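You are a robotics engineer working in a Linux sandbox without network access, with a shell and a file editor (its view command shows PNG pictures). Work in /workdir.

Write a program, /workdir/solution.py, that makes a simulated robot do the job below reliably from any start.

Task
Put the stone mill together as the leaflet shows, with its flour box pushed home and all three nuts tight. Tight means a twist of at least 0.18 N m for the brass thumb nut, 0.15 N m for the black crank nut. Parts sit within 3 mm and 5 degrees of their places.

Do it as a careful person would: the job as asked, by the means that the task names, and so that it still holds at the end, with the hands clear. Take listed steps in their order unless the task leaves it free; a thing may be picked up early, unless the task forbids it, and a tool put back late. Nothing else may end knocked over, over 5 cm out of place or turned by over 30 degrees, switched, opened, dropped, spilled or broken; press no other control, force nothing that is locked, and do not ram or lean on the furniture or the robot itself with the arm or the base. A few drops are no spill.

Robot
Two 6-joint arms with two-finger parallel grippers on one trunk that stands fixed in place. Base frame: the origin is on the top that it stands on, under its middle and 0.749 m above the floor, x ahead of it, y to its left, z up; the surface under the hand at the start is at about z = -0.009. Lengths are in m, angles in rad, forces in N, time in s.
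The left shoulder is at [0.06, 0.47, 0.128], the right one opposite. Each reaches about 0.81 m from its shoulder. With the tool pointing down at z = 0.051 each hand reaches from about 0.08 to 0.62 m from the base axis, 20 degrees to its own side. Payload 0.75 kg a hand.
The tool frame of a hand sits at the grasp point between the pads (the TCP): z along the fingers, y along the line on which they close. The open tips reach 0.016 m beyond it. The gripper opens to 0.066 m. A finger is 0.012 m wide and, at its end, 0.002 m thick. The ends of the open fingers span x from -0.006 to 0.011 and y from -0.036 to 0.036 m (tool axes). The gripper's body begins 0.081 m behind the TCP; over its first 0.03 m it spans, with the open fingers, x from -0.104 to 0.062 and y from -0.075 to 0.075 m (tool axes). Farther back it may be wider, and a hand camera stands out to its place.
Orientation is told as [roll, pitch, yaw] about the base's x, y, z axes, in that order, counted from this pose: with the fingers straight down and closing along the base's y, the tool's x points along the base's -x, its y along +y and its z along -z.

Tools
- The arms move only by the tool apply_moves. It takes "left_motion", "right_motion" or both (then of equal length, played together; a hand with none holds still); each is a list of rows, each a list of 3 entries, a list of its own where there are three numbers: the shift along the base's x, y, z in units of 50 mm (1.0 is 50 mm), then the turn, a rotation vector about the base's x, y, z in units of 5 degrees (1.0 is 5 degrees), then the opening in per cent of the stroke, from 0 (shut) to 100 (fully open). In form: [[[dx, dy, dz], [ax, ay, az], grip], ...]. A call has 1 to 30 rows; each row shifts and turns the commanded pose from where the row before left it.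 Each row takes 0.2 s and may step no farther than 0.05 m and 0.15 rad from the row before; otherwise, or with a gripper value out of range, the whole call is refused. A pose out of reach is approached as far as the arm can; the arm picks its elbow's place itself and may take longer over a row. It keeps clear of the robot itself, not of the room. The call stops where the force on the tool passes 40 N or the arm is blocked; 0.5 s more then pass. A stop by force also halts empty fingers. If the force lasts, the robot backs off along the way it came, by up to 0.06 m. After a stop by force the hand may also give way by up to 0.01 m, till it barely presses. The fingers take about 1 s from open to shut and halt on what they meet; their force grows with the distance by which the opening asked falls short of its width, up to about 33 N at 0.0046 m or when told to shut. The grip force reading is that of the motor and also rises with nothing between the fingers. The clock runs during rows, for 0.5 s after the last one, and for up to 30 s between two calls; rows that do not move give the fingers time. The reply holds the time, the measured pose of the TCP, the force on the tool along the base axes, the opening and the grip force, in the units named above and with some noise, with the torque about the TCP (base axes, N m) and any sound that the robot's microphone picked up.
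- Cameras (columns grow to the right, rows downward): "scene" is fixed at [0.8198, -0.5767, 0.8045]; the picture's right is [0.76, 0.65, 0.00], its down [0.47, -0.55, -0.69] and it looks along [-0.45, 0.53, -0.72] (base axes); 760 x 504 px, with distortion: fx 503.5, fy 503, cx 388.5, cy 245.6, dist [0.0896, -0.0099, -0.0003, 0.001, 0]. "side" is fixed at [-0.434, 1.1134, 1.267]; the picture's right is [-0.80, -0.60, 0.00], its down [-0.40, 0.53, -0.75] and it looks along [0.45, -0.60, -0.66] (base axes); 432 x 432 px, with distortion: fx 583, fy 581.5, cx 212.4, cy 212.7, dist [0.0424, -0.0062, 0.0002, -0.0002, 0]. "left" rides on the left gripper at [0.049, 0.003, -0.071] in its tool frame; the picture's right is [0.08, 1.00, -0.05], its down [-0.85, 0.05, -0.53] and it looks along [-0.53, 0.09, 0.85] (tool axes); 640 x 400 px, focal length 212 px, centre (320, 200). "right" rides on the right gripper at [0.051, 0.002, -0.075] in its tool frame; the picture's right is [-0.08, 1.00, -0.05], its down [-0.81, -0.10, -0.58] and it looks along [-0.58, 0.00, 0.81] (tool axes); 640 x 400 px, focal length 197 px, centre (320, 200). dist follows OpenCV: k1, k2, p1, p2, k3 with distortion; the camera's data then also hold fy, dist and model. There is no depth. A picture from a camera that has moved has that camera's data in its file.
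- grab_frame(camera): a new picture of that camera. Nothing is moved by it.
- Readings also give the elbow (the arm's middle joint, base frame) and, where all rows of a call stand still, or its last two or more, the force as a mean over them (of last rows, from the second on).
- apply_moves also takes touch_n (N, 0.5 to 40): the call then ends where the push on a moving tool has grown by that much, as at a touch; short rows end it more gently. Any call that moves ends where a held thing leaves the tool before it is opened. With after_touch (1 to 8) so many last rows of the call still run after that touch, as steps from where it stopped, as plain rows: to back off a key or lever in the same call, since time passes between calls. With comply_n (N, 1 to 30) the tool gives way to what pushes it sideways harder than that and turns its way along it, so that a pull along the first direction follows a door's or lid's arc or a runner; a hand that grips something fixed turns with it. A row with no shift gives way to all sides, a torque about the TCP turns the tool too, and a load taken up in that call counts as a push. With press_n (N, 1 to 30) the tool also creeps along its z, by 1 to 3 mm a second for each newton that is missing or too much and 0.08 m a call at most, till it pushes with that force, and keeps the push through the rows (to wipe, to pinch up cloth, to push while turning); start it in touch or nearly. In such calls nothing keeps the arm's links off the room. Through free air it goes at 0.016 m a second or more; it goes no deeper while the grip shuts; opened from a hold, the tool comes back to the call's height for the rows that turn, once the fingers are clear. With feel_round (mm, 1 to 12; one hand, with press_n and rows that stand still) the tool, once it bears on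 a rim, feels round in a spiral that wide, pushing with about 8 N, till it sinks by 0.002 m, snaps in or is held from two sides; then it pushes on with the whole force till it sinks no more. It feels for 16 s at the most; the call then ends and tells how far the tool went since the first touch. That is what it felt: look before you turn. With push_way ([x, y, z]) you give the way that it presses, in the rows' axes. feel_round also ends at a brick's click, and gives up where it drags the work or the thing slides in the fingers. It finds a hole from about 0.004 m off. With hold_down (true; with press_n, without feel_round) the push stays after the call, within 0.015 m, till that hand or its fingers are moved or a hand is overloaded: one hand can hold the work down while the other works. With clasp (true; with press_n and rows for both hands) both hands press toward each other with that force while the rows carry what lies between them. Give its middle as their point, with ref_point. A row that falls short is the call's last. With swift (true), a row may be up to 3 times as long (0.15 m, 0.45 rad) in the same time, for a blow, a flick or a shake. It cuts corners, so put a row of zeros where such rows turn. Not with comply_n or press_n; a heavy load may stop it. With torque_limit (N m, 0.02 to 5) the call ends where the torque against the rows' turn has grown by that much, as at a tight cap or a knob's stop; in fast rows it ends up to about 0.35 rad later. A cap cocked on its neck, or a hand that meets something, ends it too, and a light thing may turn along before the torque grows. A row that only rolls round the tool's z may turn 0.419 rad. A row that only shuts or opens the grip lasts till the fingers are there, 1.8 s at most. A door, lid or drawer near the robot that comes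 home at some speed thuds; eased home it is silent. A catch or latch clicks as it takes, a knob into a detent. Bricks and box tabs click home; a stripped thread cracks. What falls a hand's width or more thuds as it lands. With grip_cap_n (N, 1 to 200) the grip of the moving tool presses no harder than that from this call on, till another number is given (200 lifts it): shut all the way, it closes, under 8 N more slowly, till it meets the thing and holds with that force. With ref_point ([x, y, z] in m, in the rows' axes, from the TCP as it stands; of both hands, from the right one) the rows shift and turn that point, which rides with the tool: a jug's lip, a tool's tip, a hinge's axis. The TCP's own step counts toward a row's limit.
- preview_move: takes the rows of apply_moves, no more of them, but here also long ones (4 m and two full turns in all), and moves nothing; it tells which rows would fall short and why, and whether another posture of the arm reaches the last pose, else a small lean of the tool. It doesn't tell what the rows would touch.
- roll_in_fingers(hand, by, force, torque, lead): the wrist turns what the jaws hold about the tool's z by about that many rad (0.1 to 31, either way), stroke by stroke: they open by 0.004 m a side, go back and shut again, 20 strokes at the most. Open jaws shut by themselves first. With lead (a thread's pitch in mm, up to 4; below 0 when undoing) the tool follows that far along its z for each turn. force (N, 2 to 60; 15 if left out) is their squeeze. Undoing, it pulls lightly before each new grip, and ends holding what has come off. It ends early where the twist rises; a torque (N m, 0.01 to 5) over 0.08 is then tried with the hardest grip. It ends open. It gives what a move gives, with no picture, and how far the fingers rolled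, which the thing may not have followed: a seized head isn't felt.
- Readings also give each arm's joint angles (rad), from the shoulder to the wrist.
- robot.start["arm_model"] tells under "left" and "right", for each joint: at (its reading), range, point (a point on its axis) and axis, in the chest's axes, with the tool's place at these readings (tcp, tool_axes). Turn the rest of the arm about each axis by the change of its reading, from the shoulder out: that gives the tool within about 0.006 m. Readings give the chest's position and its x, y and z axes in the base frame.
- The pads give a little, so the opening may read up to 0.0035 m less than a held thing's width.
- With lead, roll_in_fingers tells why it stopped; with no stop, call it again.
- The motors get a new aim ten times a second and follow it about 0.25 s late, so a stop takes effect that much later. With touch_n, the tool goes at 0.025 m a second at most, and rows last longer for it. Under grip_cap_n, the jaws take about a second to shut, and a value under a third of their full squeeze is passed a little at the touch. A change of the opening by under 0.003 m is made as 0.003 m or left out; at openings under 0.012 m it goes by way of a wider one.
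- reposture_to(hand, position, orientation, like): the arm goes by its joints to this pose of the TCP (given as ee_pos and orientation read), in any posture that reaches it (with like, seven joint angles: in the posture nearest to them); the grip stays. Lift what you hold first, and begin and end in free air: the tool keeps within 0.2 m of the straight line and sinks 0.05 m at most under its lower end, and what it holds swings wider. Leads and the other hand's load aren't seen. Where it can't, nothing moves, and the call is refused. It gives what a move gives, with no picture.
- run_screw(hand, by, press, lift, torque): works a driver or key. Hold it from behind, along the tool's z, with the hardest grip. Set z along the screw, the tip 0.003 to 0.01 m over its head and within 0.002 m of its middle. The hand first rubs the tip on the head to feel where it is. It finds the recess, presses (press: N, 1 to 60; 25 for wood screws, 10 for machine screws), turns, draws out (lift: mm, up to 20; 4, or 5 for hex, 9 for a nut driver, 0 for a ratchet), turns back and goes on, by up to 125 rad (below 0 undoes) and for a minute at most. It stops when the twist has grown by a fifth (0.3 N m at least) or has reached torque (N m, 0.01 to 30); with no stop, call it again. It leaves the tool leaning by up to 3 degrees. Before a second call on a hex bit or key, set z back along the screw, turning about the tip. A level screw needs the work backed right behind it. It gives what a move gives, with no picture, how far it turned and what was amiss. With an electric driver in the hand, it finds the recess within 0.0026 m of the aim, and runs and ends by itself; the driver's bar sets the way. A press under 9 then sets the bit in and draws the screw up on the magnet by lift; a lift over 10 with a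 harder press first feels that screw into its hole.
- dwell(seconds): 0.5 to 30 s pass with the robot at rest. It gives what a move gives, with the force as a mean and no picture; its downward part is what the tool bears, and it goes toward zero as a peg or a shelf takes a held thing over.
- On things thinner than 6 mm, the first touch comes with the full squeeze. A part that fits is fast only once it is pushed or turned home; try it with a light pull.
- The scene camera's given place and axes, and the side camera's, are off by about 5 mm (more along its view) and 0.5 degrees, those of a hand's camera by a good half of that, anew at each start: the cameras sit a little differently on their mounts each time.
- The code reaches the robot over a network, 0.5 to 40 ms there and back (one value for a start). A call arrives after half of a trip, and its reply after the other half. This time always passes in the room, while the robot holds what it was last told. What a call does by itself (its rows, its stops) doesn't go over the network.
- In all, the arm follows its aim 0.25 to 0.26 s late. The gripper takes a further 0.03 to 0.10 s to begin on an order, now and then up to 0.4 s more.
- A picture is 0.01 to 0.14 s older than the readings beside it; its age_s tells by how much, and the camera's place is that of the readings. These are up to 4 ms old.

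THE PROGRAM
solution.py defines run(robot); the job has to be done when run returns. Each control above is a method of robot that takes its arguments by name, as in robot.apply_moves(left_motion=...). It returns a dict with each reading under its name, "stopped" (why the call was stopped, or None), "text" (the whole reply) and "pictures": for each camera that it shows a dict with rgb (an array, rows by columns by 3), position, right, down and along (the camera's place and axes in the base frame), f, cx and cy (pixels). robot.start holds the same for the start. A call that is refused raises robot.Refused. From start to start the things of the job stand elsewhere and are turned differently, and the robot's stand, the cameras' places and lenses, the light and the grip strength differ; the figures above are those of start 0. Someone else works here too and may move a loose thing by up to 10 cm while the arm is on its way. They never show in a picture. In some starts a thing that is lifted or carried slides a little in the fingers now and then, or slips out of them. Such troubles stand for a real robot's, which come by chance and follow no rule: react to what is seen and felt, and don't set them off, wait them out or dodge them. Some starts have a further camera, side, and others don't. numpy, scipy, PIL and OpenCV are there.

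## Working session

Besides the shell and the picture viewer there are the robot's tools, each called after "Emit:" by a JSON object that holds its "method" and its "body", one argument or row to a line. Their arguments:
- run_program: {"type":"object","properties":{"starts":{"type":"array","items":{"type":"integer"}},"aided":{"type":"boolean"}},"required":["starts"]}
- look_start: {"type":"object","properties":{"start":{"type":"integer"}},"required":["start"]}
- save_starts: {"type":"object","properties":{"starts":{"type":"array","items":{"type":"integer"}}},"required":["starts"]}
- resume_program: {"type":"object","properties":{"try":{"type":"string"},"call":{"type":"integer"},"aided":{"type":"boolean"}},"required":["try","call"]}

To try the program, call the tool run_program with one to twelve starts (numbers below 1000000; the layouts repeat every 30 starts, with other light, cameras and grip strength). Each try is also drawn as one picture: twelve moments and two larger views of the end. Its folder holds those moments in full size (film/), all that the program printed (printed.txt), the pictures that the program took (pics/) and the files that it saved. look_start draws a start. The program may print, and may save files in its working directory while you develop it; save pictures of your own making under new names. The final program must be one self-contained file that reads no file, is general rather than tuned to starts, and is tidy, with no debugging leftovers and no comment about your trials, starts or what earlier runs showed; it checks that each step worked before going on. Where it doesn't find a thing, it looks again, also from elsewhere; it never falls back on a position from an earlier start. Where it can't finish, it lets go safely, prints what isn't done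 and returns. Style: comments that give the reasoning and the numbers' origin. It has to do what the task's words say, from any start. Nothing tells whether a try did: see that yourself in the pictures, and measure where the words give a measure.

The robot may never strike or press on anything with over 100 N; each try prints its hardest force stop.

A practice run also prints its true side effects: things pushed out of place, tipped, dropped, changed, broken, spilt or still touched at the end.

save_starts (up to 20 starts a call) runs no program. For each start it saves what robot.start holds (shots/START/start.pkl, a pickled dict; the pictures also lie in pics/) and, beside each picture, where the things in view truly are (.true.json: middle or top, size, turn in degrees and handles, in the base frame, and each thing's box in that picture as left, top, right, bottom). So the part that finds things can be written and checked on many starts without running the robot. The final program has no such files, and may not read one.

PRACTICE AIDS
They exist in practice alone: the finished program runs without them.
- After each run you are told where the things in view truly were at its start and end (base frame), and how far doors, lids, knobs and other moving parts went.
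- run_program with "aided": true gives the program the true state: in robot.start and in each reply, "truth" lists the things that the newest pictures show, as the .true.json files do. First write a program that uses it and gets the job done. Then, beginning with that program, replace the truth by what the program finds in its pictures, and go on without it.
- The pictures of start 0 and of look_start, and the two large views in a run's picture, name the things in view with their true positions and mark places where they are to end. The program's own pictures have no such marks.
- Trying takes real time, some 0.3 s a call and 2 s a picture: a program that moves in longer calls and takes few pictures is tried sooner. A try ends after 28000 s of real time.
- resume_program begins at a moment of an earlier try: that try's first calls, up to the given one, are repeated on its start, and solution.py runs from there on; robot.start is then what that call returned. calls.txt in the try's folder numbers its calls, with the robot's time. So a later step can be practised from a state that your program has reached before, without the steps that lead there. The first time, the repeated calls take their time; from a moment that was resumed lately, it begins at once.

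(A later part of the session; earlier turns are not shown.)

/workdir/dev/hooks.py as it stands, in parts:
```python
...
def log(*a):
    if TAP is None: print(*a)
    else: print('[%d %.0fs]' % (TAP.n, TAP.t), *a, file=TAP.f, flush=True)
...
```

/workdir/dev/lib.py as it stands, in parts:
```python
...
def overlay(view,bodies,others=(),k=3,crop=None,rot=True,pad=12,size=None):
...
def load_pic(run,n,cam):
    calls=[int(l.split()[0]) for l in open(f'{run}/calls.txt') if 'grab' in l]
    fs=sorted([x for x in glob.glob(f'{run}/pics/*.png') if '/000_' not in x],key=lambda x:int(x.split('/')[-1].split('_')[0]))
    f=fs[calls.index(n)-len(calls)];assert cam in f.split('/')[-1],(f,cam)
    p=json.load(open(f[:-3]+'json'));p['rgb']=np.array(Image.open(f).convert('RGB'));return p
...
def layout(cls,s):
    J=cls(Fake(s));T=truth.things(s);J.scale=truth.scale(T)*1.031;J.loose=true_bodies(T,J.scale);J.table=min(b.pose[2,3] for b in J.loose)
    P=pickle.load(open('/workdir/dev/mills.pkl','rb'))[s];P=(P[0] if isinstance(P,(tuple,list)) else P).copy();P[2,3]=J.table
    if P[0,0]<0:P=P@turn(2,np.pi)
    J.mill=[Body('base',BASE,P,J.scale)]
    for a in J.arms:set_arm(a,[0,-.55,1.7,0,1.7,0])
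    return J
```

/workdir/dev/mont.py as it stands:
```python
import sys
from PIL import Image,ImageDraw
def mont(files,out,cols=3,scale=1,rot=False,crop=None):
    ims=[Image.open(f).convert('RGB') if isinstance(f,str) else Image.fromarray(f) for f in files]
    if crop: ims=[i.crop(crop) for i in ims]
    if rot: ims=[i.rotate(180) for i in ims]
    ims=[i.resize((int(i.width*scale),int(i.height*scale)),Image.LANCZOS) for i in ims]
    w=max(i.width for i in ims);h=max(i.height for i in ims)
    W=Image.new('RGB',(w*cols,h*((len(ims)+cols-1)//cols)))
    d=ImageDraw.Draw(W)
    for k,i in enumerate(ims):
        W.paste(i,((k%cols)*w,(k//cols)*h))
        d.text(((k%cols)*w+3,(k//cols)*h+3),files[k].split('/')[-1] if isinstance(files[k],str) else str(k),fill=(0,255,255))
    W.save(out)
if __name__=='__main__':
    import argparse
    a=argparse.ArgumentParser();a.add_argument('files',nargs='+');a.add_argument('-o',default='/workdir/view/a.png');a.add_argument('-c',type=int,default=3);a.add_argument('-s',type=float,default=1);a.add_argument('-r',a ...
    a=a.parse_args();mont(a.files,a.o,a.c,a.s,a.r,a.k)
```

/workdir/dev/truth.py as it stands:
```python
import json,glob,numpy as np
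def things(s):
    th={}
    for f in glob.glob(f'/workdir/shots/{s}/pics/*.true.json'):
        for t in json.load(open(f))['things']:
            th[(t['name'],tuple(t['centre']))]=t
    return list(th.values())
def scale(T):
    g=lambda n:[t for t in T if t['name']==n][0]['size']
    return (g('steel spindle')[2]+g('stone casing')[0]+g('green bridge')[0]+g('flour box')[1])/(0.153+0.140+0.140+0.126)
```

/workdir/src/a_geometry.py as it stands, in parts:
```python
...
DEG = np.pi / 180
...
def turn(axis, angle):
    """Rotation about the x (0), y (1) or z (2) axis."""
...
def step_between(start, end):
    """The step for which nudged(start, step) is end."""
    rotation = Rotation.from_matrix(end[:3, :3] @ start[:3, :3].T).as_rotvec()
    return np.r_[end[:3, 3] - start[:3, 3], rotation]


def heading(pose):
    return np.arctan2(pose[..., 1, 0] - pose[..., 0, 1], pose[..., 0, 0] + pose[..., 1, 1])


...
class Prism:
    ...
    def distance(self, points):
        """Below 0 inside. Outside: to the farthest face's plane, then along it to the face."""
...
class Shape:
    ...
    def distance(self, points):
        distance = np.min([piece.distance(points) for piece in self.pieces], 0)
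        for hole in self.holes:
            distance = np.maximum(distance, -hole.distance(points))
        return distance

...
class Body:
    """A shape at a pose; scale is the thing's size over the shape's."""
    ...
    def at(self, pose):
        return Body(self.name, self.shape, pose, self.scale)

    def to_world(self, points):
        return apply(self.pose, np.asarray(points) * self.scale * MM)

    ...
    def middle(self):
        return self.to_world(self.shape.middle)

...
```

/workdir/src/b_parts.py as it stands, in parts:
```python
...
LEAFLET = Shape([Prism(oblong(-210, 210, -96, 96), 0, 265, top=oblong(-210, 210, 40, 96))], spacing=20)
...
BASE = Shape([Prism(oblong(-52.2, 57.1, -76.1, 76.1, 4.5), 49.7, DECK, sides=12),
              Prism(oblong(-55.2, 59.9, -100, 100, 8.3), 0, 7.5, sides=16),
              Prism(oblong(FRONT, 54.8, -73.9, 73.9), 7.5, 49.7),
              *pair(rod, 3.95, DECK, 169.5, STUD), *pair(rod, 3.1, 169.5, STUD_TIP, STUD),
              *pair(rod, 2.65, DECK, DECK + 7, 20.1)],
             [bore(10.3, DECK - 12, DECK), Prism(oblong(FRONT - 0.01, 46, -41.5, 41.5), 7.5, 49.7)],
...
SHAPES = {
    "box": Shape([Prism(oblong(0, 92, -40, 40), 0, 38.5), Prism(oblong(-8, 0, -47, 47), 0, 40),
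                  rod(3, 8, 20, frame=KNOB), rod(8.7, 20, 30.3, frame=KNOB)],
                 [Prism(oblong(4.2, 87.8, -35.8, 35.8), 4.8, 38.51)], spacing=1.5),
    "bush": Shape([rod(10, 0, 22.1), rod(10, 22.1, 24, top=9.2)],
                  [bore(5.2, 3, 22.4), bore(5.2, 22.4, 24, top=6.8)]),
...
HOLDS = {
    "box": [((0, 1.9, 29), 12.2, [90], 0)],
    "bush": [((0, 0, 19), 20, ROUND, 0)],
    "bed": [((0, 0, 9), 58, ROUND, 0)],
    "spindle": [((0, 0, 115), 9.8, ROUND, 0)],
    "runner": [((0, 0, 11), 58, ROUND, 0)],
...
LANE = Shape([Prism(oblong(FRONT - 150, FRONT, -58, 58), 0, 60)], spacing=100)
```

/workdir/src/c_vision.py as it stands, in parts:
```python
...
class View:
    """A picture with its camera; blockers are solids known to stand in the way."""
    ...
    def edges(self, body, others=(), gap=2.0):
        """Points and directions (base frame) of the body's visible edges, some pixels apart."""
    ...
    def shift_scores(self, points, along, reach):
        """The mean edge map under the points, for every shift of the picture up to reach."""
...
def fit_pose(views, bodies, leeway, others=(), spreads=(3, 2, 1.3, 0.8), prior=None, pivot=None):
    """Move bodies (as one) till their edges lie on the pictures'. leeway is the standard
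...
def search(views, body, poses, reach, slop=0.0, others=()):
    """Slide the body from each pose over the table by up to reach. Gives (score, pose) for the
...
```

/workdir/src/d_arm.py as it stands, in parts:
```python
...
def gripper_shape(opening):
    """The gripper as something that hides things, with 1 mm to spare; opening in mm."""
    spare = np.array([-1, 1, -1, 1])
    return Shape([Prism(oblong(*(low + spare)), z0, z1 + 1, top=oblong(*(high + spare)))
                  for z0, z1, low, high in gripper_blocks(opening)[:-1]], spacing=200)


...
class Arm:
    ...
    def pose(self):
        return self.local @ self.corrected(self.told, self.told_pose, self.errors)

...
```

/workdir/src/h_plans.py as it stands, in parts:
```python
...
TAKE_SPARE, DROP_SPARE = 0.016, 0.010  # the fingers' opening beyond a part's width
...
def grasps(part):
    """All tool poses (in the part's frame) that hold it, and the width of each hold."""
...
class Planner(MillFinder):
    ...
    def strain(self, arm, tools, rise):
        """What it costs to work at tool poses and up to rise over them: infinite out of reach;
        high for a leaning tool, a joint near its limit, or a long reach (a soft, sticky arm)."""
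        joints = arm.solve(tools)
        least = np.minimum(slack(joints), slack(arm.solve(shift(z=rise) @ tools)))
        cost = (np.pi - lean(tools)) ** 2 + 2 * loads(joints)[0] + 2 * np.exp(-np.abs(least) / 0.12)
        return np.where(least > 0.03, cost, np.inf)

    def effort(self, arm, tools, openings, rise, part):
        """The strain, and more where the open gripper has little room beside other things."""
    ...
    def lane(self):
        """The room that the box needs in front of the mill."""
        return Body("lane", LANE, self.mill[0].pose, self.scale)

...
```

```bash
cd /workdir; grep -vE "anchor|settle|spot" runs/021_start2/out.log | cut -c1-190
```

```text
[486 802s] ===== thumb nut 2.1760295727133014 right 170.00000000000003
[499 824s]   hold sup 0.77 n 116 [ 0.  -0.1 -0.3  0.2  0.4  0. ] w 23.9
[502 829s]   hold sup 0.72 n 118 [ 0.3  0.  -0.5  0.2 -0.1  0.1] w 23.9
[503 831s]     m z 183.5 err [ 0.5  0.3  2.2  0.1 -0.4  0.1] F [3. 2. 7.]
[504 831s]   hold sup 0.72 n 119 [ 0.5 -0.  -0.1  0.   1.9  0. ] w 23.9
[505 832s]     m z 175.5 err [ 0.6  0.3  0.3  0.1 -0.1 -0.1] F [2. 2. 7.]
[506 835s]     w z 171.8 err [-1.   0.7 -0.7 -0.1  0.1  0.3] F [3. 5. 8.]
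[507 838s]     w z 167.1 err [-1.   1.1  3.3  0.4  0.   0.2] F [ 2.  5. 12.]
[508 838s]   hold sup 0.73 n 115 [-1.4  0.  -0.1 -0.1  1.9  0. ] w 23.9
[508 838s]   put [  -0.6  -56.1  170.5   -1.4    1.4 -134.2] [([3.0, -55.0, 172.5], -135, 0), ([-95.0, -38.6, 0.8], 9, 0)]
[508 838s] True
[516 854s] DONE thumb nut 0.71 [  -0.6  -55.8  169.9   -0.5   -0.7 -134.6] [([3.0, -55.0, 172.5], -135, 0), ([-95.0, -38.6, 0.8], 9, 0)]
[516 854s] STATE thumb nut
[516 854s] arc 38 right
[530 881s] STROKE 12 -0.01/-0.02/8 g10 0.06/0.07/-9 0.03/0.03/-7 0.02/0.02/4 0.05/0.05/0 [([3.0, -55.0, 171.4], -43, 0), ([-95.0, -38.6, 0.8], 9, 0)]
[540 903s] STROKE 12 -0.02/-0.02/4 g10 0.03/0.03/-1 0.04/0.03/0 0.05/0.05/5 0.06/0.06/1 [([3.0, -55.0, 170.4], 47, 0), ([-95.0, -38.6, 0.8], 9, 0)]
[550 925s] STROKE 12 0.02/0.02/0 g10 0.07/0.07/-1 0.07/0.07/0 0.05/0.06/0 0.03/0.03/5 [([3.0, -55.0, 169.4], 137, 0), ([-95.0, -38.6, 0.8], 9, 0)]
[560 947s] STROKE 12 -0.01/-0.01/0 g9 0.03/0.03/-1 0.07/0.07/0 0.11/0.11/2 0.06/0.06/5 [([3.0, -55.0, 168.3], -133, 0), ([-95.0, -38.6, 0.8], 9, 0)]
[570 969s] STROKE 12 0.01/0.02/0 g10 0.03/0.03/-1 0.11/0.11/-2 0.08/0.08/5 0.05/0.05/3 [([3.0, -55.0, 167.3], -43, 0), ([-95.0, -38.6, 0.8], 9, 0)]
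[580 992s] STROKE 12 -0.04/-0.05/9 g10 0.02/0.02/-7 0.04/0.04/-4 0.08/0.08/-1 0.07/0.07/0 [([3.0, -55.0, 166.3], 46, 0), ([-95.0, -38.6, 0.8], 9, 0)]
[590 1014s] STROKE 12 -0.03/-0.03/4 g10 0.07/0.07/0 0.08/0.07/0 0.03/0.03/5 0.06/0.06/0 [([3.0, -55.0, 165.2], 137, 0), ([-95.0, -38.6, 0.8], 9, 0)]
[600 1035s] STROKE 12 -0.00/-0.01/1 g10 0.08/0.08/-3 0.13/0.13/0 0.14/0.15/0 0.02/0.02/3 [([3.0, -55.0, 165.2], -17, 0), ([-95.0, -38.6, 0.8], 9, 0)]
[612 1059s] STROKE 12 0.00/0.00/8 g10 0.19/0.20/-4 0.02/0.02/0 0.07/0.07/-1 0.14/0.14/-1 [([3.0, -55.0, 165.2], -31, 0), ([-95.0, -38.6, 0.8], 9, 0)]
[626 1081s] STROKE 18 0.05/0.05/0 g15 0.38/0.39/0 [([3.0, -55.0, 165.2], -32, 0), ([-95.0, -38.6, 0.8], 9, 0)]
[638 1096s] STROKE 25 -0.02/-0.02/12 g22 0.23/0.24/2 [([3.0, -55.0, 165.2], -34, 0), ([-95.0, -38.6, 0.8], 9, 0)]
[651 1112s] STROKE 200 -0.05/-0.05/5 g33 0.24/0.25/-1 [([3.0, -55.0, 165.2], -39, 0), ([-95.0, -38.6, 0.8], 9, 0)]
[653 1116s] ===== thumb nut 2.589250579084107 right 160.00000000000003
[666 1131s]   hold sup 0.82 n 110 [-0.5 -0.   0.7  0.  -1.3  0. ] w 24.7
[670 1146s]   hold sup 0.85 n 109 [-0.1  0.1 -0.3 -0.1  0.2 -0. ] w 24.7
[671 1147s]     m z 183.5 err [-0.5 -0.4 -0.3 -0.3 -0.2  0.3] F [4. 2. 7.]
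[672 1147s]   hold sup 0.77 n 113 [-0.3 -0.1  0.4  0.1 -0.7 -0. ] w 24.7
[673 1148s]     m z 175.5 err [ 0.4 -0.6 -1.6 -0.2  0.1 -0.1] F [13. 16.  4.]
[674 1150s]    STOP apply_moves stopped in row 4 (right hand): the force on the tool passed its limit at 40 N (the readings are from after the stop); the commanded pose is now the measured o
[674 1150s]     w z 169.8 err [-1.2  0.9  3.2  0.2  0.2 -0.1] F [-6. -5. -5.]
[675 1151s]     m z 177.1 err [-0.7  0.6  2.   0.1  0.1  0.2] F [-6. -3. -9.]
[676 1151s]   hold sup 0.77 n 105 [-0.1 -0.1 -0.7  0.  -1.4 -0. ] w 24.7
[677 1153s]     w z 174.5 err [ 0.2  1.1 11.   1.  -0.6 -0.1] F [12. 15.  5.]
[678 1154s]     m z 189.8 err [ 0.4  0.5  6.1  0.7 -0.5  0.3] F [-10. -10.  -8.]
[679 1154s]   hold sup 0.80 n 109 [-1.7 -0.  -0.2  0.1 -6.8  0. ] w 24.7
[680 1156s]     w z 183.0 err [ 0.1  0.3  9.7  0.9 -0.8  0.1] F [12. 14.  4.]
[681 1158s]     w z 181.0 err [-0.8 -0.3  8.8  0.9 -0.6  0.1] F [2. 1. 6.]
[682 1160s]     w z 178.1 err [-0.7 -0.7  8.8  0.5 -0.6 -0.1] F [-1. -0.  3.]
[683 1162s]     w z 175.2 err [-0.7 -0.1  9.1  0.9 -0.8  0.2] F [2. 3. 6.]
[684 1163s]     w z 174.5 err [-1.  -1.1  8.1  0.5 -0.5  0. ] F [ 0. -1.  4.]
[685 1165s]     w z 174.5 err [-0.9 -0.3  8.1  0.8 -0.6  0.2] F [1. 1. 5.]
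[686 1166s]     m z 186.9 err [ 0.1 -0.2  6.1  0.6 -0.7  0. ] F [-10. -10.  -8.]
[687 1166s]   hold sup 0.87 n 108 [ 0.3  0.1  0.2 -0.4  1.2 -0.3] w 24.7
[688 1168s]     w z 180.4 err [-0.4 -0.6 10.4  0.9 -0.7  0.3] F [ -9. -12.  -5.]
[689 1170s]     w z 179.2 err [-0.4 -0.4  9.7  0.7 -0.7  0.1] F [1. 2. 5.]
[690 1172s]     w z 177.2 err [-1.2  0.   8.6  0.9 -0.6  0.1] F [2. 4. 7.]
[691 1174s]     w z 174.5 err [-0.9 -0.9  9.   0.7 -0.7  0.2] F [2. 3. 6.]
[692 1175s]     w z 174.5 err [-0.2 -0.5  7.2  0.8 -0.7 -0. ] F [3. 3. 6.]
[693 1177s]     w z 174.5 err [-0.9 -0.1  8.6  0.8 -0.5 -0. ] F [-12. -12.  -5.]
[694 1178s]     m z 187.4 err [ 0.5 -0.2  4.1  0.5 -0.6 -0.1] F [ -8. -11.  -8.]
[695 1178s]   hold sup 0.82 n 106 [ 0.3 -0.   0.   0.1  1.4  0. ] w 24.7
[696 1180s]     w z 179.9 err [ 0.3 -0.6  9.8  1.  -0.5 -0.2] F [5. 3. 7.]
[697 1182s]     w z 178.1 err [ 0.2 -0.9  8.6  0.8 -0.8  0.3] F [2. 3. 7.]
[698 1184s]     w z 174.9 err [ 0.2 -0.5  9.2  0.9 -0.8  0.1] F [ 0. -1.  2.]
[699 1186s]     w z 174.5 err [-0.4 -0.4  7.4  0.7 -0.5  0.1] F [3. 4. 6.]
[700 1187s]     w z 174.5 err [-1.3 -1.9  5.6  0.4 -0.4  0.1] F [-3. -4.  2.]
[701 1189s]     w z 174.5 err [ 0.7  0.7  8.7  1.  -0.8 -0. ] F [-7. -9. -2.]
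[702 1190s]     m z 187.5 err [-0.6  0.3  5.7  0.6 -0.7  0.4] F [-10. -10.  -8.]
[703 1190s]   hold sup 0.88 n 107 [-0.8 -0.  -0.4  0.1 -4.   0.1] w 24.7
[704 1192s]     w z 182.5 err [-1.1  0.1  9.1  0.8 -0.7  0.4] F [12. 15.  4.]
[705 1194s]     w z 179.9 err [-0.7 -0.1  8.5  0.9 -0.4 -0. ] F [ 0. -1.  5.]
[706 1196s]     w z 176.7 err [-0.2 -0.4  9.2  0.9 -0.9  0.5] F [3. 2. 6.]
[707 1198s]     w z 174.5 err [-0.7 -0.4  8.4  0.6 -0.5  0.2] F [-0. -1.  4.]
[708 1199s]     w z 174.5 err [-1.9 -0.6  7.3  0.6 -0.3  0.3] F [-1.  1.  5.]
[709 1201s]     w z 174.5 err [-1.1 -0.8  7.   0.4 -0.5  0. ] F [ -9. -10.  -5.]
[710 1202s]     m z 185.7 err [ 0.8 -0.9  5.2  0.3 -0.6  0. ] F [ -8. -10.  -7.]
[711 1202s]   hold sup 0.85 n 104 [-0.   0.1 -0.1 -0.3 -0.4 -0.2] w 24.7
[712 1204s]     w z 177.7 err [-1.  -0.   8.4  0.9 -0.6  0.3] F [4. 3. 6.]
[713 1206s]     w z 174.5 err [-0.5 -0.7  8.5  0.7 -0.8  0.2] F [2. 3. 6.]
[714 1208s]     w z 174.5 err [-1.  -0.1  7.6  0.9 -0.5 -0. ] F [3. 4. 7.]
[715 1209s]     m z 186.4 err [-0.9  0.1  4.6  0.6 -0.2  0.3] F [-9. -9. -8.]
[716 1209s]   hold sup 0.76 n 109 [ 0.2 -0.  -0.2  0.2  0.5  0.1] w 24.7
[717 1211s]     w z 179.3 err [ 0.2 -0.4  5.2  0.4 -0.5  0.2] F [6. 5. 5.]
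[718 1213s]     w z 174.5 err [-0.8 -0.5  8.2  0.7 -0.4 -0. ] F [3. 2. 6.]
[719 1215s]     w z 174.5 err [-1.4 -0.3  7.3  0.7 -0.5  0.2] F [1. 1. 5.]
[720 1216s]     m z 186.1 err [-0.6  0.1  5.7  0.6 -0.7  0.1] F [-10. -10.  -8.]
[721 1216s]   hold sup 0.83 n 108 [-0.  -0.1  0.   0.2 -0.   0.1] w 24.7
[722 1218s]     w z 180.3 err [-0.5 -0.1  9.   0.9 -0.7  0.3] F [2. 2. 7.]
[723 1220s]     w z 177.7 err [-0.2 -0.3  8.   0.7 -0.6  0.2] F [3. 3. 6.]
[724 1221s]     w z 174.5 err [-0.9 -0.5  8.3  0.7 -0.6  0.2] F [ 1. -2.  4.]
[725 1223s]     w z 174.5 err [-0.1 -0.5  7.8  0.6 -0.8  0.1] F [3. 3. 6.]
[726 1224s]     m z 186.6 err [ 0.3 -0.5  3.9  0.4 -0.5  0. ] F [-9. -8. -7.]
[727 1224s]   hold sup 0.80 n 108 [ 0.1 -0.  -0.   0.2  0.2  0.1] w 24.7
[728 1226s]     w z 179.4 err [-0.1  0.   4.9  0.6 -0.6  0.1] F [5. 5. 5.]
[729 1228s]     w z 174.5 err [-1.1 -0.3  8.8  0.6 -0.6  0.2] F [-0. -1.  4.]
[730 1229s]     m z 187.6 err [ 0.1  0.   4.1  0.5 -0.3  0.2] F [-8. -8. -8.]
[731 1229s]   hold sup 0.85 n 108 [-0.   0.   0.1 -0.2  0.2 -0.1] w 24.7
[731 1229s]   put [  0.6  54.7 190.5  -0.4  -0.8  90.4] [([3.0, -55.0, 165.2], -39, 0), ([4.1, 57.7, 191.1], 90, 6)]
[731 1229s] False
[739 1246s] DONE thumb nut 0.21 [  0.6  57.9 187.2   0.6  -0.8  90. ] [([3.0, -55.0, 165.2], -39, 0), ([2.1, 57.7, 172.5], 91, 0)]
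[746 1258s]   spindle [   0.2    0.2   55.7   -0.3    0.4 -178.9] 0.65/-178 0.64/176 0.64/-175 0.62/171 0.60/-168 0.51/-136 [([3.0, 1.8, 57.7], -180, 0)]
[746 1258s] STATE thumb nut
[746 1258s] arc 24 right
[759 1281s] STROKE 12 -0.05/-0.17/0 g10 -0.06/0.07/4 -0.05/0.19/0 0.02/0.22/-1 [([3.0, -55.0, 165.2], -39, 0), ([2.1, 57.7, 171.4], -74, 0)]
[768 1298s] STROKE 12 -0.03/-0.13/1 g10 -0.01/0.10/2 -0.05/0.17/-1 0.03/0.23/-2 [([3.0, -55.0, 165.2], -39, 0), ([2.1, 57.7, 171.4], 111, 0)]
[776 1314s] STROKE 12 -0.08/0.10/3 g10 -0.03/0.08/4 0.05/0.14/-4 -0.00/0.17/-6 [([3.0, -55.0, 165.2], -39, 0), ([2.1, 57.7, 170.4], -61, 0)]
[784 1329s] STROKE 12 0.02/-0.03/0 g10 -0.07/0.07/3 -0.04/0.17/-1 -0.02/0.21/-2 [([3.0, -55.0, 165.2], -39, 0), ([2.1, 57.7, 169.4], 136, 0)]
[796 1348s] STROKE 12 0.11/0.12/0 g10 -0.03/0.06/0 -0.05/0.17/-2 -0.02/0.17/0 [([3.0, -55.0, 165.2], -39, 0), ([2.1, 57.7, 169.4], -43, 0)]
[805 1365s] STROKE 12 0.11/0.24/0 g10 -0.07/0.05/3 -0.02/0.20/0 -0.00/0.17/0 [([3.0, -55.0, 165.2], -39, 0), ([2.1, 57.7, 168.3], 144, 0)]
[813 1380s] STROKE 12 -0.06/0.05/11 g10 -0.07/0.06/2 -0.08/0.15/-8 -0.02/0.17/-8 [([3.0, -55.0, 165.2], -38, 0), ([2.1, 57.7, 168.3], -14, 0)]
[822 1396s] STROKE 12 0.06/-0.12/0 g10 0.01/0.07/3 -0.04/0.15/-1 -0.00/0.16/0 [([3.0, -55.0, 165.2], -38, 0), ([2.1, 57.7, 167.3], 167, 0)]
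[830 1412s] STROKE 12 0.05/-0.11/1 g10 -0.01/0.10/1 -0.03/0.19/0 0.08/0.20/1 [([3.0, -55.0, 165.2], -38, 0), ([2.1, 57.7, 167.3], -6, 0)]
[838 1427s] STROKE 12 0.06/-0.10/5 g10 -0.07/0.06/2 -0.05/0.17/-9 -0.02/0.19/-9 [([3.0, -55.0, 165.2], -38, 0), ([2.1, 57.7, 166.3], -163, 0)]
[846 1443s] STROKE 12 -0.01/0.15/1 g10 -0.03/0.07/2 -0.03/0.19/-6 -0.01/0.20/-7 [([3.0, -55.0, 165.2], -38, 0), ([2.1, 57.7, 165.2], 17, 0)]
[854 1458s] STROKE 12 -0.07/-0.03/2 g10 -0.01/0.13/3 -0.02/0.16/-5 0.02/0.21/1 [([3.0, -55.0, 165.2], -38, 0), ([2.1, 57.7, 165.2], -163, 0)]
[862 1474s] STROKE 12 -0.10/0.08/1 g10 -0.03/0.10/2 0.12/0.33/-5 0.14/0.30/0 [([3.0, -55.0, 165.2], -38, 0), ([2.1, 57.7, 165.2], 112, 0)]
[863 1478s]    STOP apply_moves stopped in row 15 (right hand): the arm was blocked (hand on something outside); the commanded pose is now the measured one
[864 1479s]    STOP apply_moves stopped in row 4 (right hand): the arm was blocked (hand on something outside); the commanded pose is now the measured one
[865 1480s]    STOP apply_moves stopped in row 4 (right hand): the arm was blocked (hand on something outside); the commanded pose is now the measured one
[866 1481s]    STOP apply_moves stopped in row 4 (right hand): the arm was blocked (hand on something outside); the commanded pose is now the measured one
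[867 1482s]    STOP apply_moves stopped in row 4 (right hand): the arm was blocked (hand on something outside); the commanded pose is now the measured one
[868 1484s]    STOP apply_moves stopped in row 4 (right hand): the arm was blocked (hand on something outside); the commanded pose is now the measured one
[870 1491s]    STOP apply_moves stopped in row 4 (right hand): the arm was blocked (hand on something outside); the commanded pose is now the measured one
[874 1496s] STROKE 12 -0.73/-1.47/5 g10 -0.06/0.12/9 0.01/0.16/-1 -0.02/0.15/0 [([3.0, -55.0, 165.2], -38, 0), ([2.1, 57.7, 165.2], 102, 0)]
[886 1515s] STROKE 12 0.02/0.16/9 g10 0.01/0.13/3 0.10/0.31/-5 0.12/0.37/-7 [([3.0, -55.0, 165.2], -38, 0), ([2.1, 57.7, 165.2], 102, 0)]
[894 1531s] STROKE 12 -0.03/-0.10/3 g10 -0.04/0.08/2 0.04/0.26/-6 0.06/0.08/-5 [([3.0, -55.0, 165.2], -38, 0), ([2.1, 57.7, 165.2], 102, 0)]
[904 1548s] STROKE 12 0.06/0.20/0 g10 -0.03/0.09/3 0.07/0.28/-1 0.10/0.27/0 [([3.0, -55.0, 165.2], -38, 0), ([2.1, 57.7, 165.2], 102, 0)]
[915 1567s] STROKE 12 0.02/-0.10/0 g9 -0.01/0.10/2 0.13/0.35/-1 0.11/0.22/0 [([3.0, -55.0, 165.2], -38, 0), ([2.1, 57.7, 165.2], 102, 0)]
[930 1588s] STROKE 18 0.00/-0.22/0 g15 0.12/0.22/2 [([3.0, -55.0, 165.2], -38, 0), ([2.1, 57.7, 165.2], 97, 0)]
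[942 1604s] STROKE 25 0.07/0.09/0 g23 0.10/0.22/3 [([3.0, -55.0, 165.2], -38, 0), ([2.1, 57.7, 165.2], 75, 0)]
[958 1623s] STROKE 200 0.04/-0.10/0 g33 0.02/0.17/4 [([3.0, -55.0, 165.2], -38, 0), ([2.1, 57.7, 165.2], 75, 0)]
[960 1626s] ===== crank 2.008885677956907 right 169.99999999999997
[974 1646s]   hold sup 0.89 n 325 [ 0.2  0.2 -0.3 -0.4  0.  -0.5] w 20.1
[978 1656s]   hold sup 0.81 n 333 [-0.1 -0.2 -0.1  0.2 -0.1  0. ] w 20.1
[979 1657s]     m z 216.9 err [ 1.  -0.5 -0.3 -0.  -0.2  0.1] F [ 9. 11.  7.]
[980 1657s]   hold sup 0.82 n 340 [-0.  0.  0.  0. -0. -0.] w 20.1
[981 1659s]     m z 208.9 err [-0.4  0.8  0.1  0.1 -0.2  0.2] F [7. 6. 6.]
[982 1662s]     w z 205.0 err [-0.5 -1.4 -0.6 -0.2  0.3 -0.2] F [-2. -3.  2.]
[983 1665s]     w z 200.3 err [-0.2 -0.6  0.2  0.1  0.2 -0.1] F [2. 2. 4.]
[984 1668s]     w z 196.5 err [-0.  -1.1  0.1  0.   0.2 -0. ] F [-1. -2.  3.]
[985 1671s]     w z 192.7 err [ 0.  -0.5 -0.3 -0.   0.1  0.1] F [4. 3. 7.]
[986 1674s]     w z 188.4 err [-0.6 -0.5  0.6 -0.1  0.2  0.1] F [0. 2. 5.]
[987 1677s]     w z 185.0 err [-0.3  0.2 -0.2  0.2  0.1 -0.1] F [3. 3. 6.]
[988 1677s]   hold sup 0.82 n 322 [-0.1  0.1 -0.2 -0.  -0.3  0.1] w 20.1
[988 1677s]   put [ -1.   -0.2 185.9   0.1   0.5 -89.3] [([4.3, -37.5, 186.9], -89, 0)]
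[988 1677s] True
[997 1695s] DONE crank 0.23 [  0.1  -2.1 183.6  -0.2  -0.8 -89.8] [([4.3, -41.6, 178.7], -88, 6)]
[997 1695s] STATE crank
[997 1695s] ===== crank nut 2.111403465717549 right 169.99999999999997
[1009 1711s]   hold sup 0.77 n 108 [-0.4  0.   0.8  0.2 -0.4 -0.1] w 23.2
[1012 1717s]   hold sup 0.62 n 107 [-0.  -0.   0.4 -0.   0.6 -0. ] w 23.2
[1013 1719s]     m z 216.9 err [ 0.5  0.2 -1.1 -0.2  0.1 -0.2] F [12. 16.  7.]
[1014 1719s]   hold sup 0.64 n 107 [-0.1 -0.   0.2  0.  -0.1 -0. ] w 23.2
[1015 1720s]     m z 208.9 err [-0.  -0.1 -0.   0.3  0.1 -0. ] F [13. 16.  7.]
[1016 1723s]     w z 204.9 err [ 0.6 -1.9 -0.2 -0.3 -0.1  0.1] F [-0. -0.  2.]
[1017 1726s]     w z 200.6 err [-0.  -0.1 -0.   0.1  0.1  0.1] F [4. 4. 9.]
[1018 1726s]   hold sup 0.59 n 109 [ 0.1  0.  -0.1  0.  -0.3 -0. ] w 23.2
[1018 1726s]   put [ -1.2  -0.9 200.9  -0.5  -0.1 150.4] [([2.0, 0.8, 203.5], 150, 0)]
[1018 1726s] True
[1026 1742s] DONE crank nut 0.46 [ -0.4  -3.2 201.9  -1.4  -2.8 149.9] [([3.0, -0.2, 203.5], 150, 1)]
[1026 1742s] STATE crank nut
[1026 1742s] arc 39 right
[1039 1767s] STROKE 12 0.02/0.02/3 g10 0.04/0.04/-1 0.05/0.04/0 0.08/0.08/7 0.07/0.07/3 [([2.0, -0.2, 203.5], -133, 1)]
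[1049 1789s] STROKE 12 -0.02/-0.01/-3 g10 0.07/0.06/0 0.09/0.09/1 0.05/0.04/8 0.07/0.06/7 [([2.0, 0.8, 202.4], -51, 0)]
[1059 1812s] STROKE 12 -0.02/-0.02/1 g10 0.05/0.06/-4 0.06/0.06/-4 0.05/0.04/9 0.06/0.06/8 [([2.0, 0.8, 201.4], 24, 0)]
[1069 1834s] STROKE 12 0.03/0.02/4 g10 0.06/0.07/-4 0.07/0.06/-4 0.05/0.04/6 0.05/0.06/6 [([3.0, 1.8, 201.4], 106, 1)]
[1079 1856s] STROKE 12 0.03/0.03/3 g10 0.07/0.07/0 0.07/0.06/0 0.05/0.05/6 0.05/0.04/7 [([4.1, 1.8, 200.4], -177, 0)]
[1089 1879s] STROKE 12 0.06/0.06/5 g10 0.05/0.05/-10 0.06/0.05/1 0.05/0.05/2 0.06/0.07/-1 [([3.0, -0.2, 200.4], -102, 1)]
[1100 1902s] STROKE 12 0.03/0.03/6 g9 0.05/0.05/-9 0.03/0.03/-8 0.05/0.05/8 0.03/0.02/7 [([2.0, 1.9, 199.3], -25, 0)]
[1112 1926s] STROKE 12 -0.04/-0.03/0 g9 0.05/0.05/-6 0.05/0.06/-10 0.07/0.06/7 0.07/0.07/6 [([4.0, -0.2, 199.3], 54, 1)]
[1115 1936s] cpu 48.377692384
```

```bash
cd /workdir && python - <<'E'
import pickle
V,M=pickle.load(open('runs/018_start15/log.pkl','rb'))
for m in M:
    if 100<m['n']<105: print(m['n'],m['w'],m['g'],m['F'],len(m['path']))
E
cat dev/x_views.py | head -30; python - <<'E'
import sys;sys.path.insert(0,'/workdir/dev')
from lib import *
r='/workdir/runs/011_start6';V,M=pickle.load(open(r+'/log.pkl','rb'))
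print([(v['n'],v['side'][0]) for v in V[:12]])
mont([np.ascontiguousarray(load_pic(r,v['n'],v['side'])['rgb'][::-1,::-1]) for v in V[:9]],'/workdir/view/a.png',3)
E
```

```text
101 0.036 0.0 [-2.5, -4.9, 3.6] 1
102 0.019 28.6 [-1.7, -3.1, 4.2] 0
103 0.0 22.4 [1.7, 1.6, 1.6] 4
def boxes(tap):
    out = []
    for t in tap.truth.values():
        P = shift(*t['centre'][:2], t['foot_top_z'][0]) @ turn(2, t['yaw'] * DEG); a, b, c = np.array(t['size']) * 1000
        if t['name'] == 'leaflet': out.append(Body('leaflet', LEAFLET, P, a / 420))
        elif t['name'] in NAMES: out.append(Body(NAMES[t['name']], Shape([Prism(oblong(-a / 2, a / 2, -b / 2, b / 2), 0, c)], spacing=50), P))
    return out
def main(tap):
    log(__import__('os').path.exists('/workdir/dev/lib.py'), __import__('os').getcwd())
    J = MillFinder(tap)
    for arm in J.arms: J.park(arm)
    V = J.fixed_views()
    for arm in J.arms:
        for a in (0, -0.7, -1.4, -2.1, 0.7):
            J.travel(arm, np.array([-a * arm.mirror, -0.55, 1.7, 0, 1.9, 0])); J.look(arm)
        J.park(arm)
    bases = J.find_base(V); log([(b.pose[:3, 3], b.scale) for b in bases])
    J.loose = [b for b in boxes(tap) if b.name == 'leaflet']; log([b.pose[:3, 3] for b in J.loose])
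    J.loose.append(Body('clutter', Shape([Prism(oblong(150, 900, -330, 330), 0, 150)], spacing=500), np.eye(4)))
    views = J.calibrate(bases[0]); b = J.mill[0]
    log('mill', b.pose[:3, 3] * 1000, heading(b.pose) / DEG, b.scale, len(views))
    for arm in J.arms: log(arm.errors * 1000, arm.mount[:3, 3] * 1000)
    J.loose = boxes(tap); log([b.name for b in J.loose])
    for arm in J.arms:
        for part in sorted(J.loose + J.mill, key=lambda b: b.middle[0]):
            if part.name == 'leaflet' or (part.name != 'base' and norm(part.middle - arm.shoulder) > norm(part.middle - J.other(arm).shoulder)): continue
            for want in (15, 40, 75):
                d0 = max(0.115, 0.08 + part.radius * 0.9)
                q, d, dip, be, ro = J.lookouts(arm, part.middle, d0 + np.arange(5) * 0.025, range(15, 90, 10), (-60, -30, 0, 30, 60, 150, -150), 15)
                try: i = J.go_to_best(arm, q, d * 5 + abs(dip - want * DEG) + 0.1 * abs(ro), 0.02)
[(6, 'l'), (8, 'l'), (10, 'l'), (12, 'l'), (14, 'l'), (17, 'r'), (19, 'r'), (21, 'r'), (23, 'r'), (25, 'r'), (28, 'l'), (31, 'l')]
```

View /workdir/view/a.png

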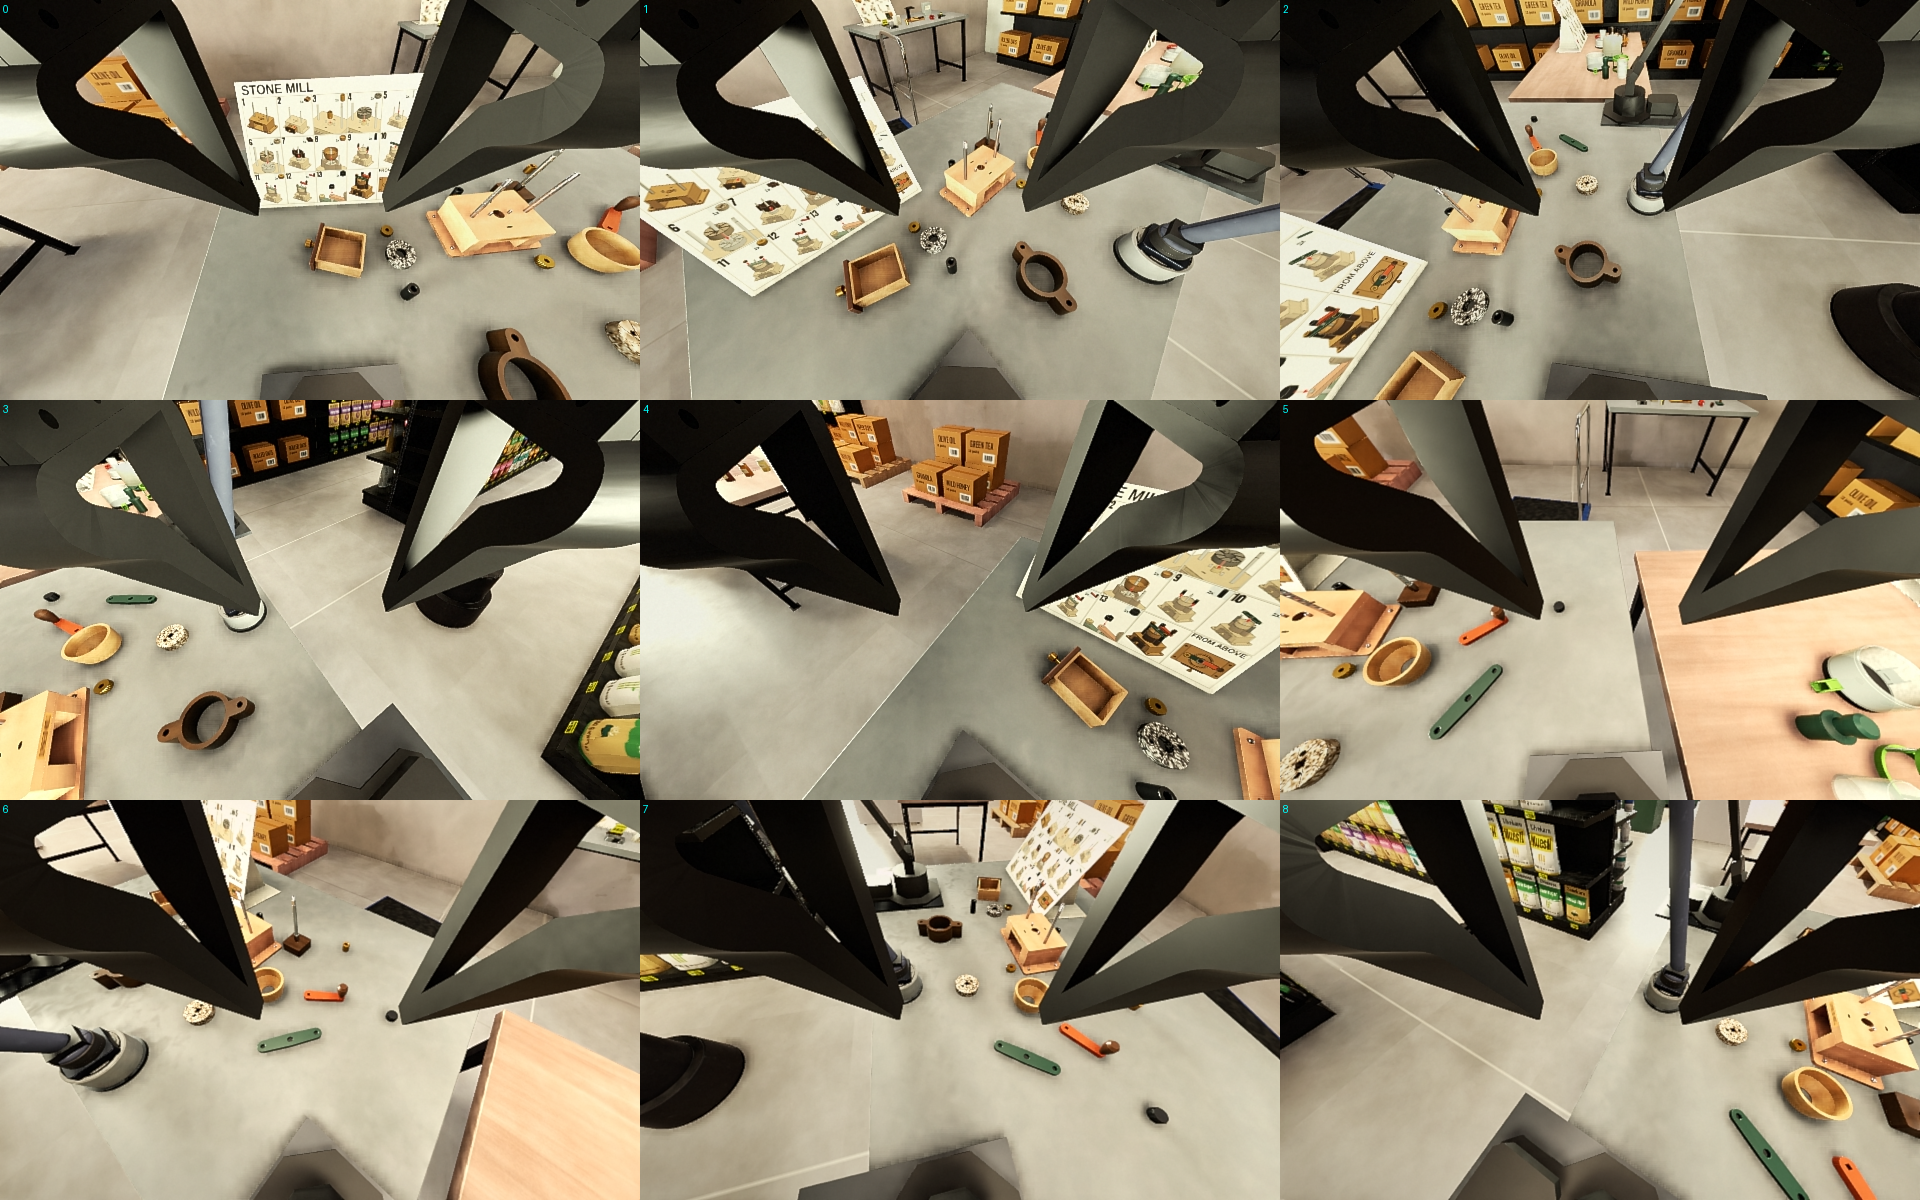

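```bash
cd /workdir && cat >> dev/lib.py <<'E'
ALL={**SHAPES,'base':BASE,'leaflet':LEAFLET}
def body(b): return Body(b[0],ALL[b[0]],b[1],b[2])
def logged_view(r,v): return View(load_pic(r,v['n'],v['side']),v['pose'],[Body('g',gripper_shape(round(v['opening']*1000)),v['tool'])])
E
cat > dev/t.py <<'E'
from lib import *
r='runs/018_start15';V,M=pickle.load(open(r+'/log.pkl','rb'));v=V[-1];w=logged_view(r,v)
b=[body(x) for x in v['loose'] if x[0]=='runner'][0]
O=[overlay(w,[b],crop='auto',size=400,pad=25)]
for s,P in search([w],b,b.pose@turn(2,np.linspace(-.12,.12,5)),.015):
    f=fit_pose([w],[b.at(P)],[0.005, 0.005, 0.002, 0.003, 0.003, 0.1]);print(s,step_between(b.pose,P)*1000,f.support,step_between(b.pose,f.pose)*1000)
    O.append(overlay(w,[b.at(f.pose)],crop='auto',size=400,pad=25))
S=w.shift_scores(*w.edges(b,gap=3.5),20);O=O[:3]+[cv2.resize(cv2.applyColorMap(np.uint8(255*(S-S.min())/np.ptp(S)),cv2.COLORMAP_JET)[::-1,::-1,::-1],(400,400),interpolation=0)]
mont(O,'view/a.png',4)
E
python dev/t.py
```

```text
0.5543670285731793 [  -6.    5.    0.    0.    0. -120.] 0.33702621025388607 [  -3.7     3.59   -0.82   -0.14   -0.67 -204.55]
0.5523754291564813 [ -5.   5.   0.   0.   0. -60.] 0.48803496106835403 [-3.07  3.03 -0.34 -1.48 -1.22 30.1 ]
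0.5413057486831012 [-6.  5.  0.  0.  0.  0.] 0.3525069122994841 [ -3.94   3.71  -0.64  -0.52  -0.41 -15.81]
0.5406407254109981 [ -6.   5.   0.   0.   0. 120.] 0.40206382162209425 [-4.12  3.53 -0.22 -1.11 -0.19 79.05]
0.5381899028224326 [-5.  5.  0.  0.  0. 60.] 0.5051534382330781 [-2.65  2.8  -0.56 -1.8  -1.95 32.06]
```

View /workdir/view/a.png

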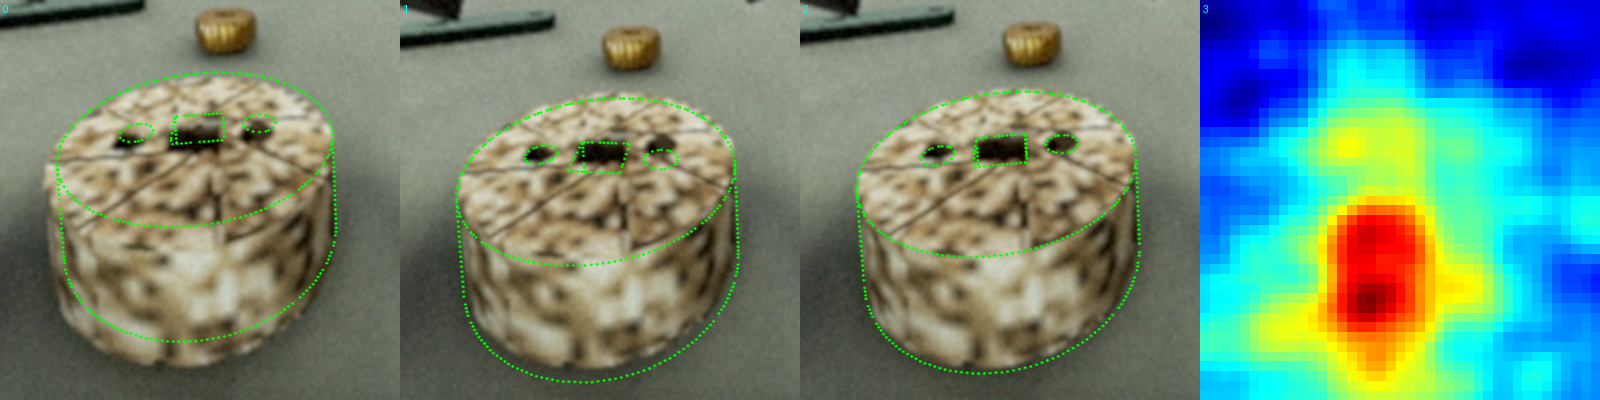

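```bash
cd /workdir && cat > dev/t.py <<'E'
from lib import *
for s in range(30):
    J=layout(Fitter,s);o=[]
    for b in J.loose:
        d=J.lane().distance(b.to_world(b.shape.points)).min()
        if d<(0.05 if b.name in('block','leaflet') else 0):o.append('%s %d'%(b.name,d*1000))
    m=J.fixtures[0].distance(J.lane().to_world(LANE.points)).min()
    far=[]
    for b in J.loose:
        if b.name in HOLDS:
            H,W=grasps(b);c=min(J.strain(a,b.pose@H,.045).min() for a in J.arms)
            e=min(J.effort(a,b.pose@H,W+TAKE_SPARE,.045,b).min() for a in J.arms)
            if e>5.5:far.append('%s strain %.1f eff %.1f at %s yaw %d'%(b.name,c,e,b.middle[:2],heading(b.pose)/DEG))
    print(s,o,'mast %d'%(m*1000) if m<.06 else '',far)
E
python dev/t.py
```

```text
0 ['thumb nut -15']  ['box strain 3.7 eff inf at [0.6  0.01] yaw -42']
1 ['bush -18', 'thumb nut -14']  []
2 ['bed -3', 'thumb nut -14']  []
3 ['runner -18']  ['bridge strain inf eff inf at [ 0.62 -0.07] yaw 13']
4 []  []
5 ['hopper -21']  []
6 []  []
7 ['casing -24']  ['bridge strain 2.4 eff inf at [0.54 0.03] yaw 65']
8 ['crank nut -17']  []
9 ['hopper -27']  []
10 ['bed -14']  []
11 ['runner -19']  ['box strain 2.9 eff inf at [ 0.51 -0.08] yaw -110']
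12 ['casing -30']  []
13 ['box -28']  []
14 ['hopper -31']  []
15 ['casing -30']  []
16 ['runner -18', 'bridge -9', 'crank nut -11']  []
17 ['bed -15']  []
18 ['bridge -9', 'thumb nut -14']  ['bridge strain 1.2 eff inf at [0.31 0.17] yaw 5']
19 ['casing -13']  []
20 ['bed -6', 'block 3']  []
21 ['bed -16', 'runner -19']  []
22 ['bed -16']  []
23 ['casing -21', 'pillar -28']  []
24 ['hopper -28']  []
25 ['bush -22', 'pillar -28']  []
26 ['bridge -10']  ['pillar strain 1.7 eff inf at [0.48 0.12] yaw 151']
27 ['hopper -30']  []
28 ['runner -17', 'casing -27']  []
29 []  []
```

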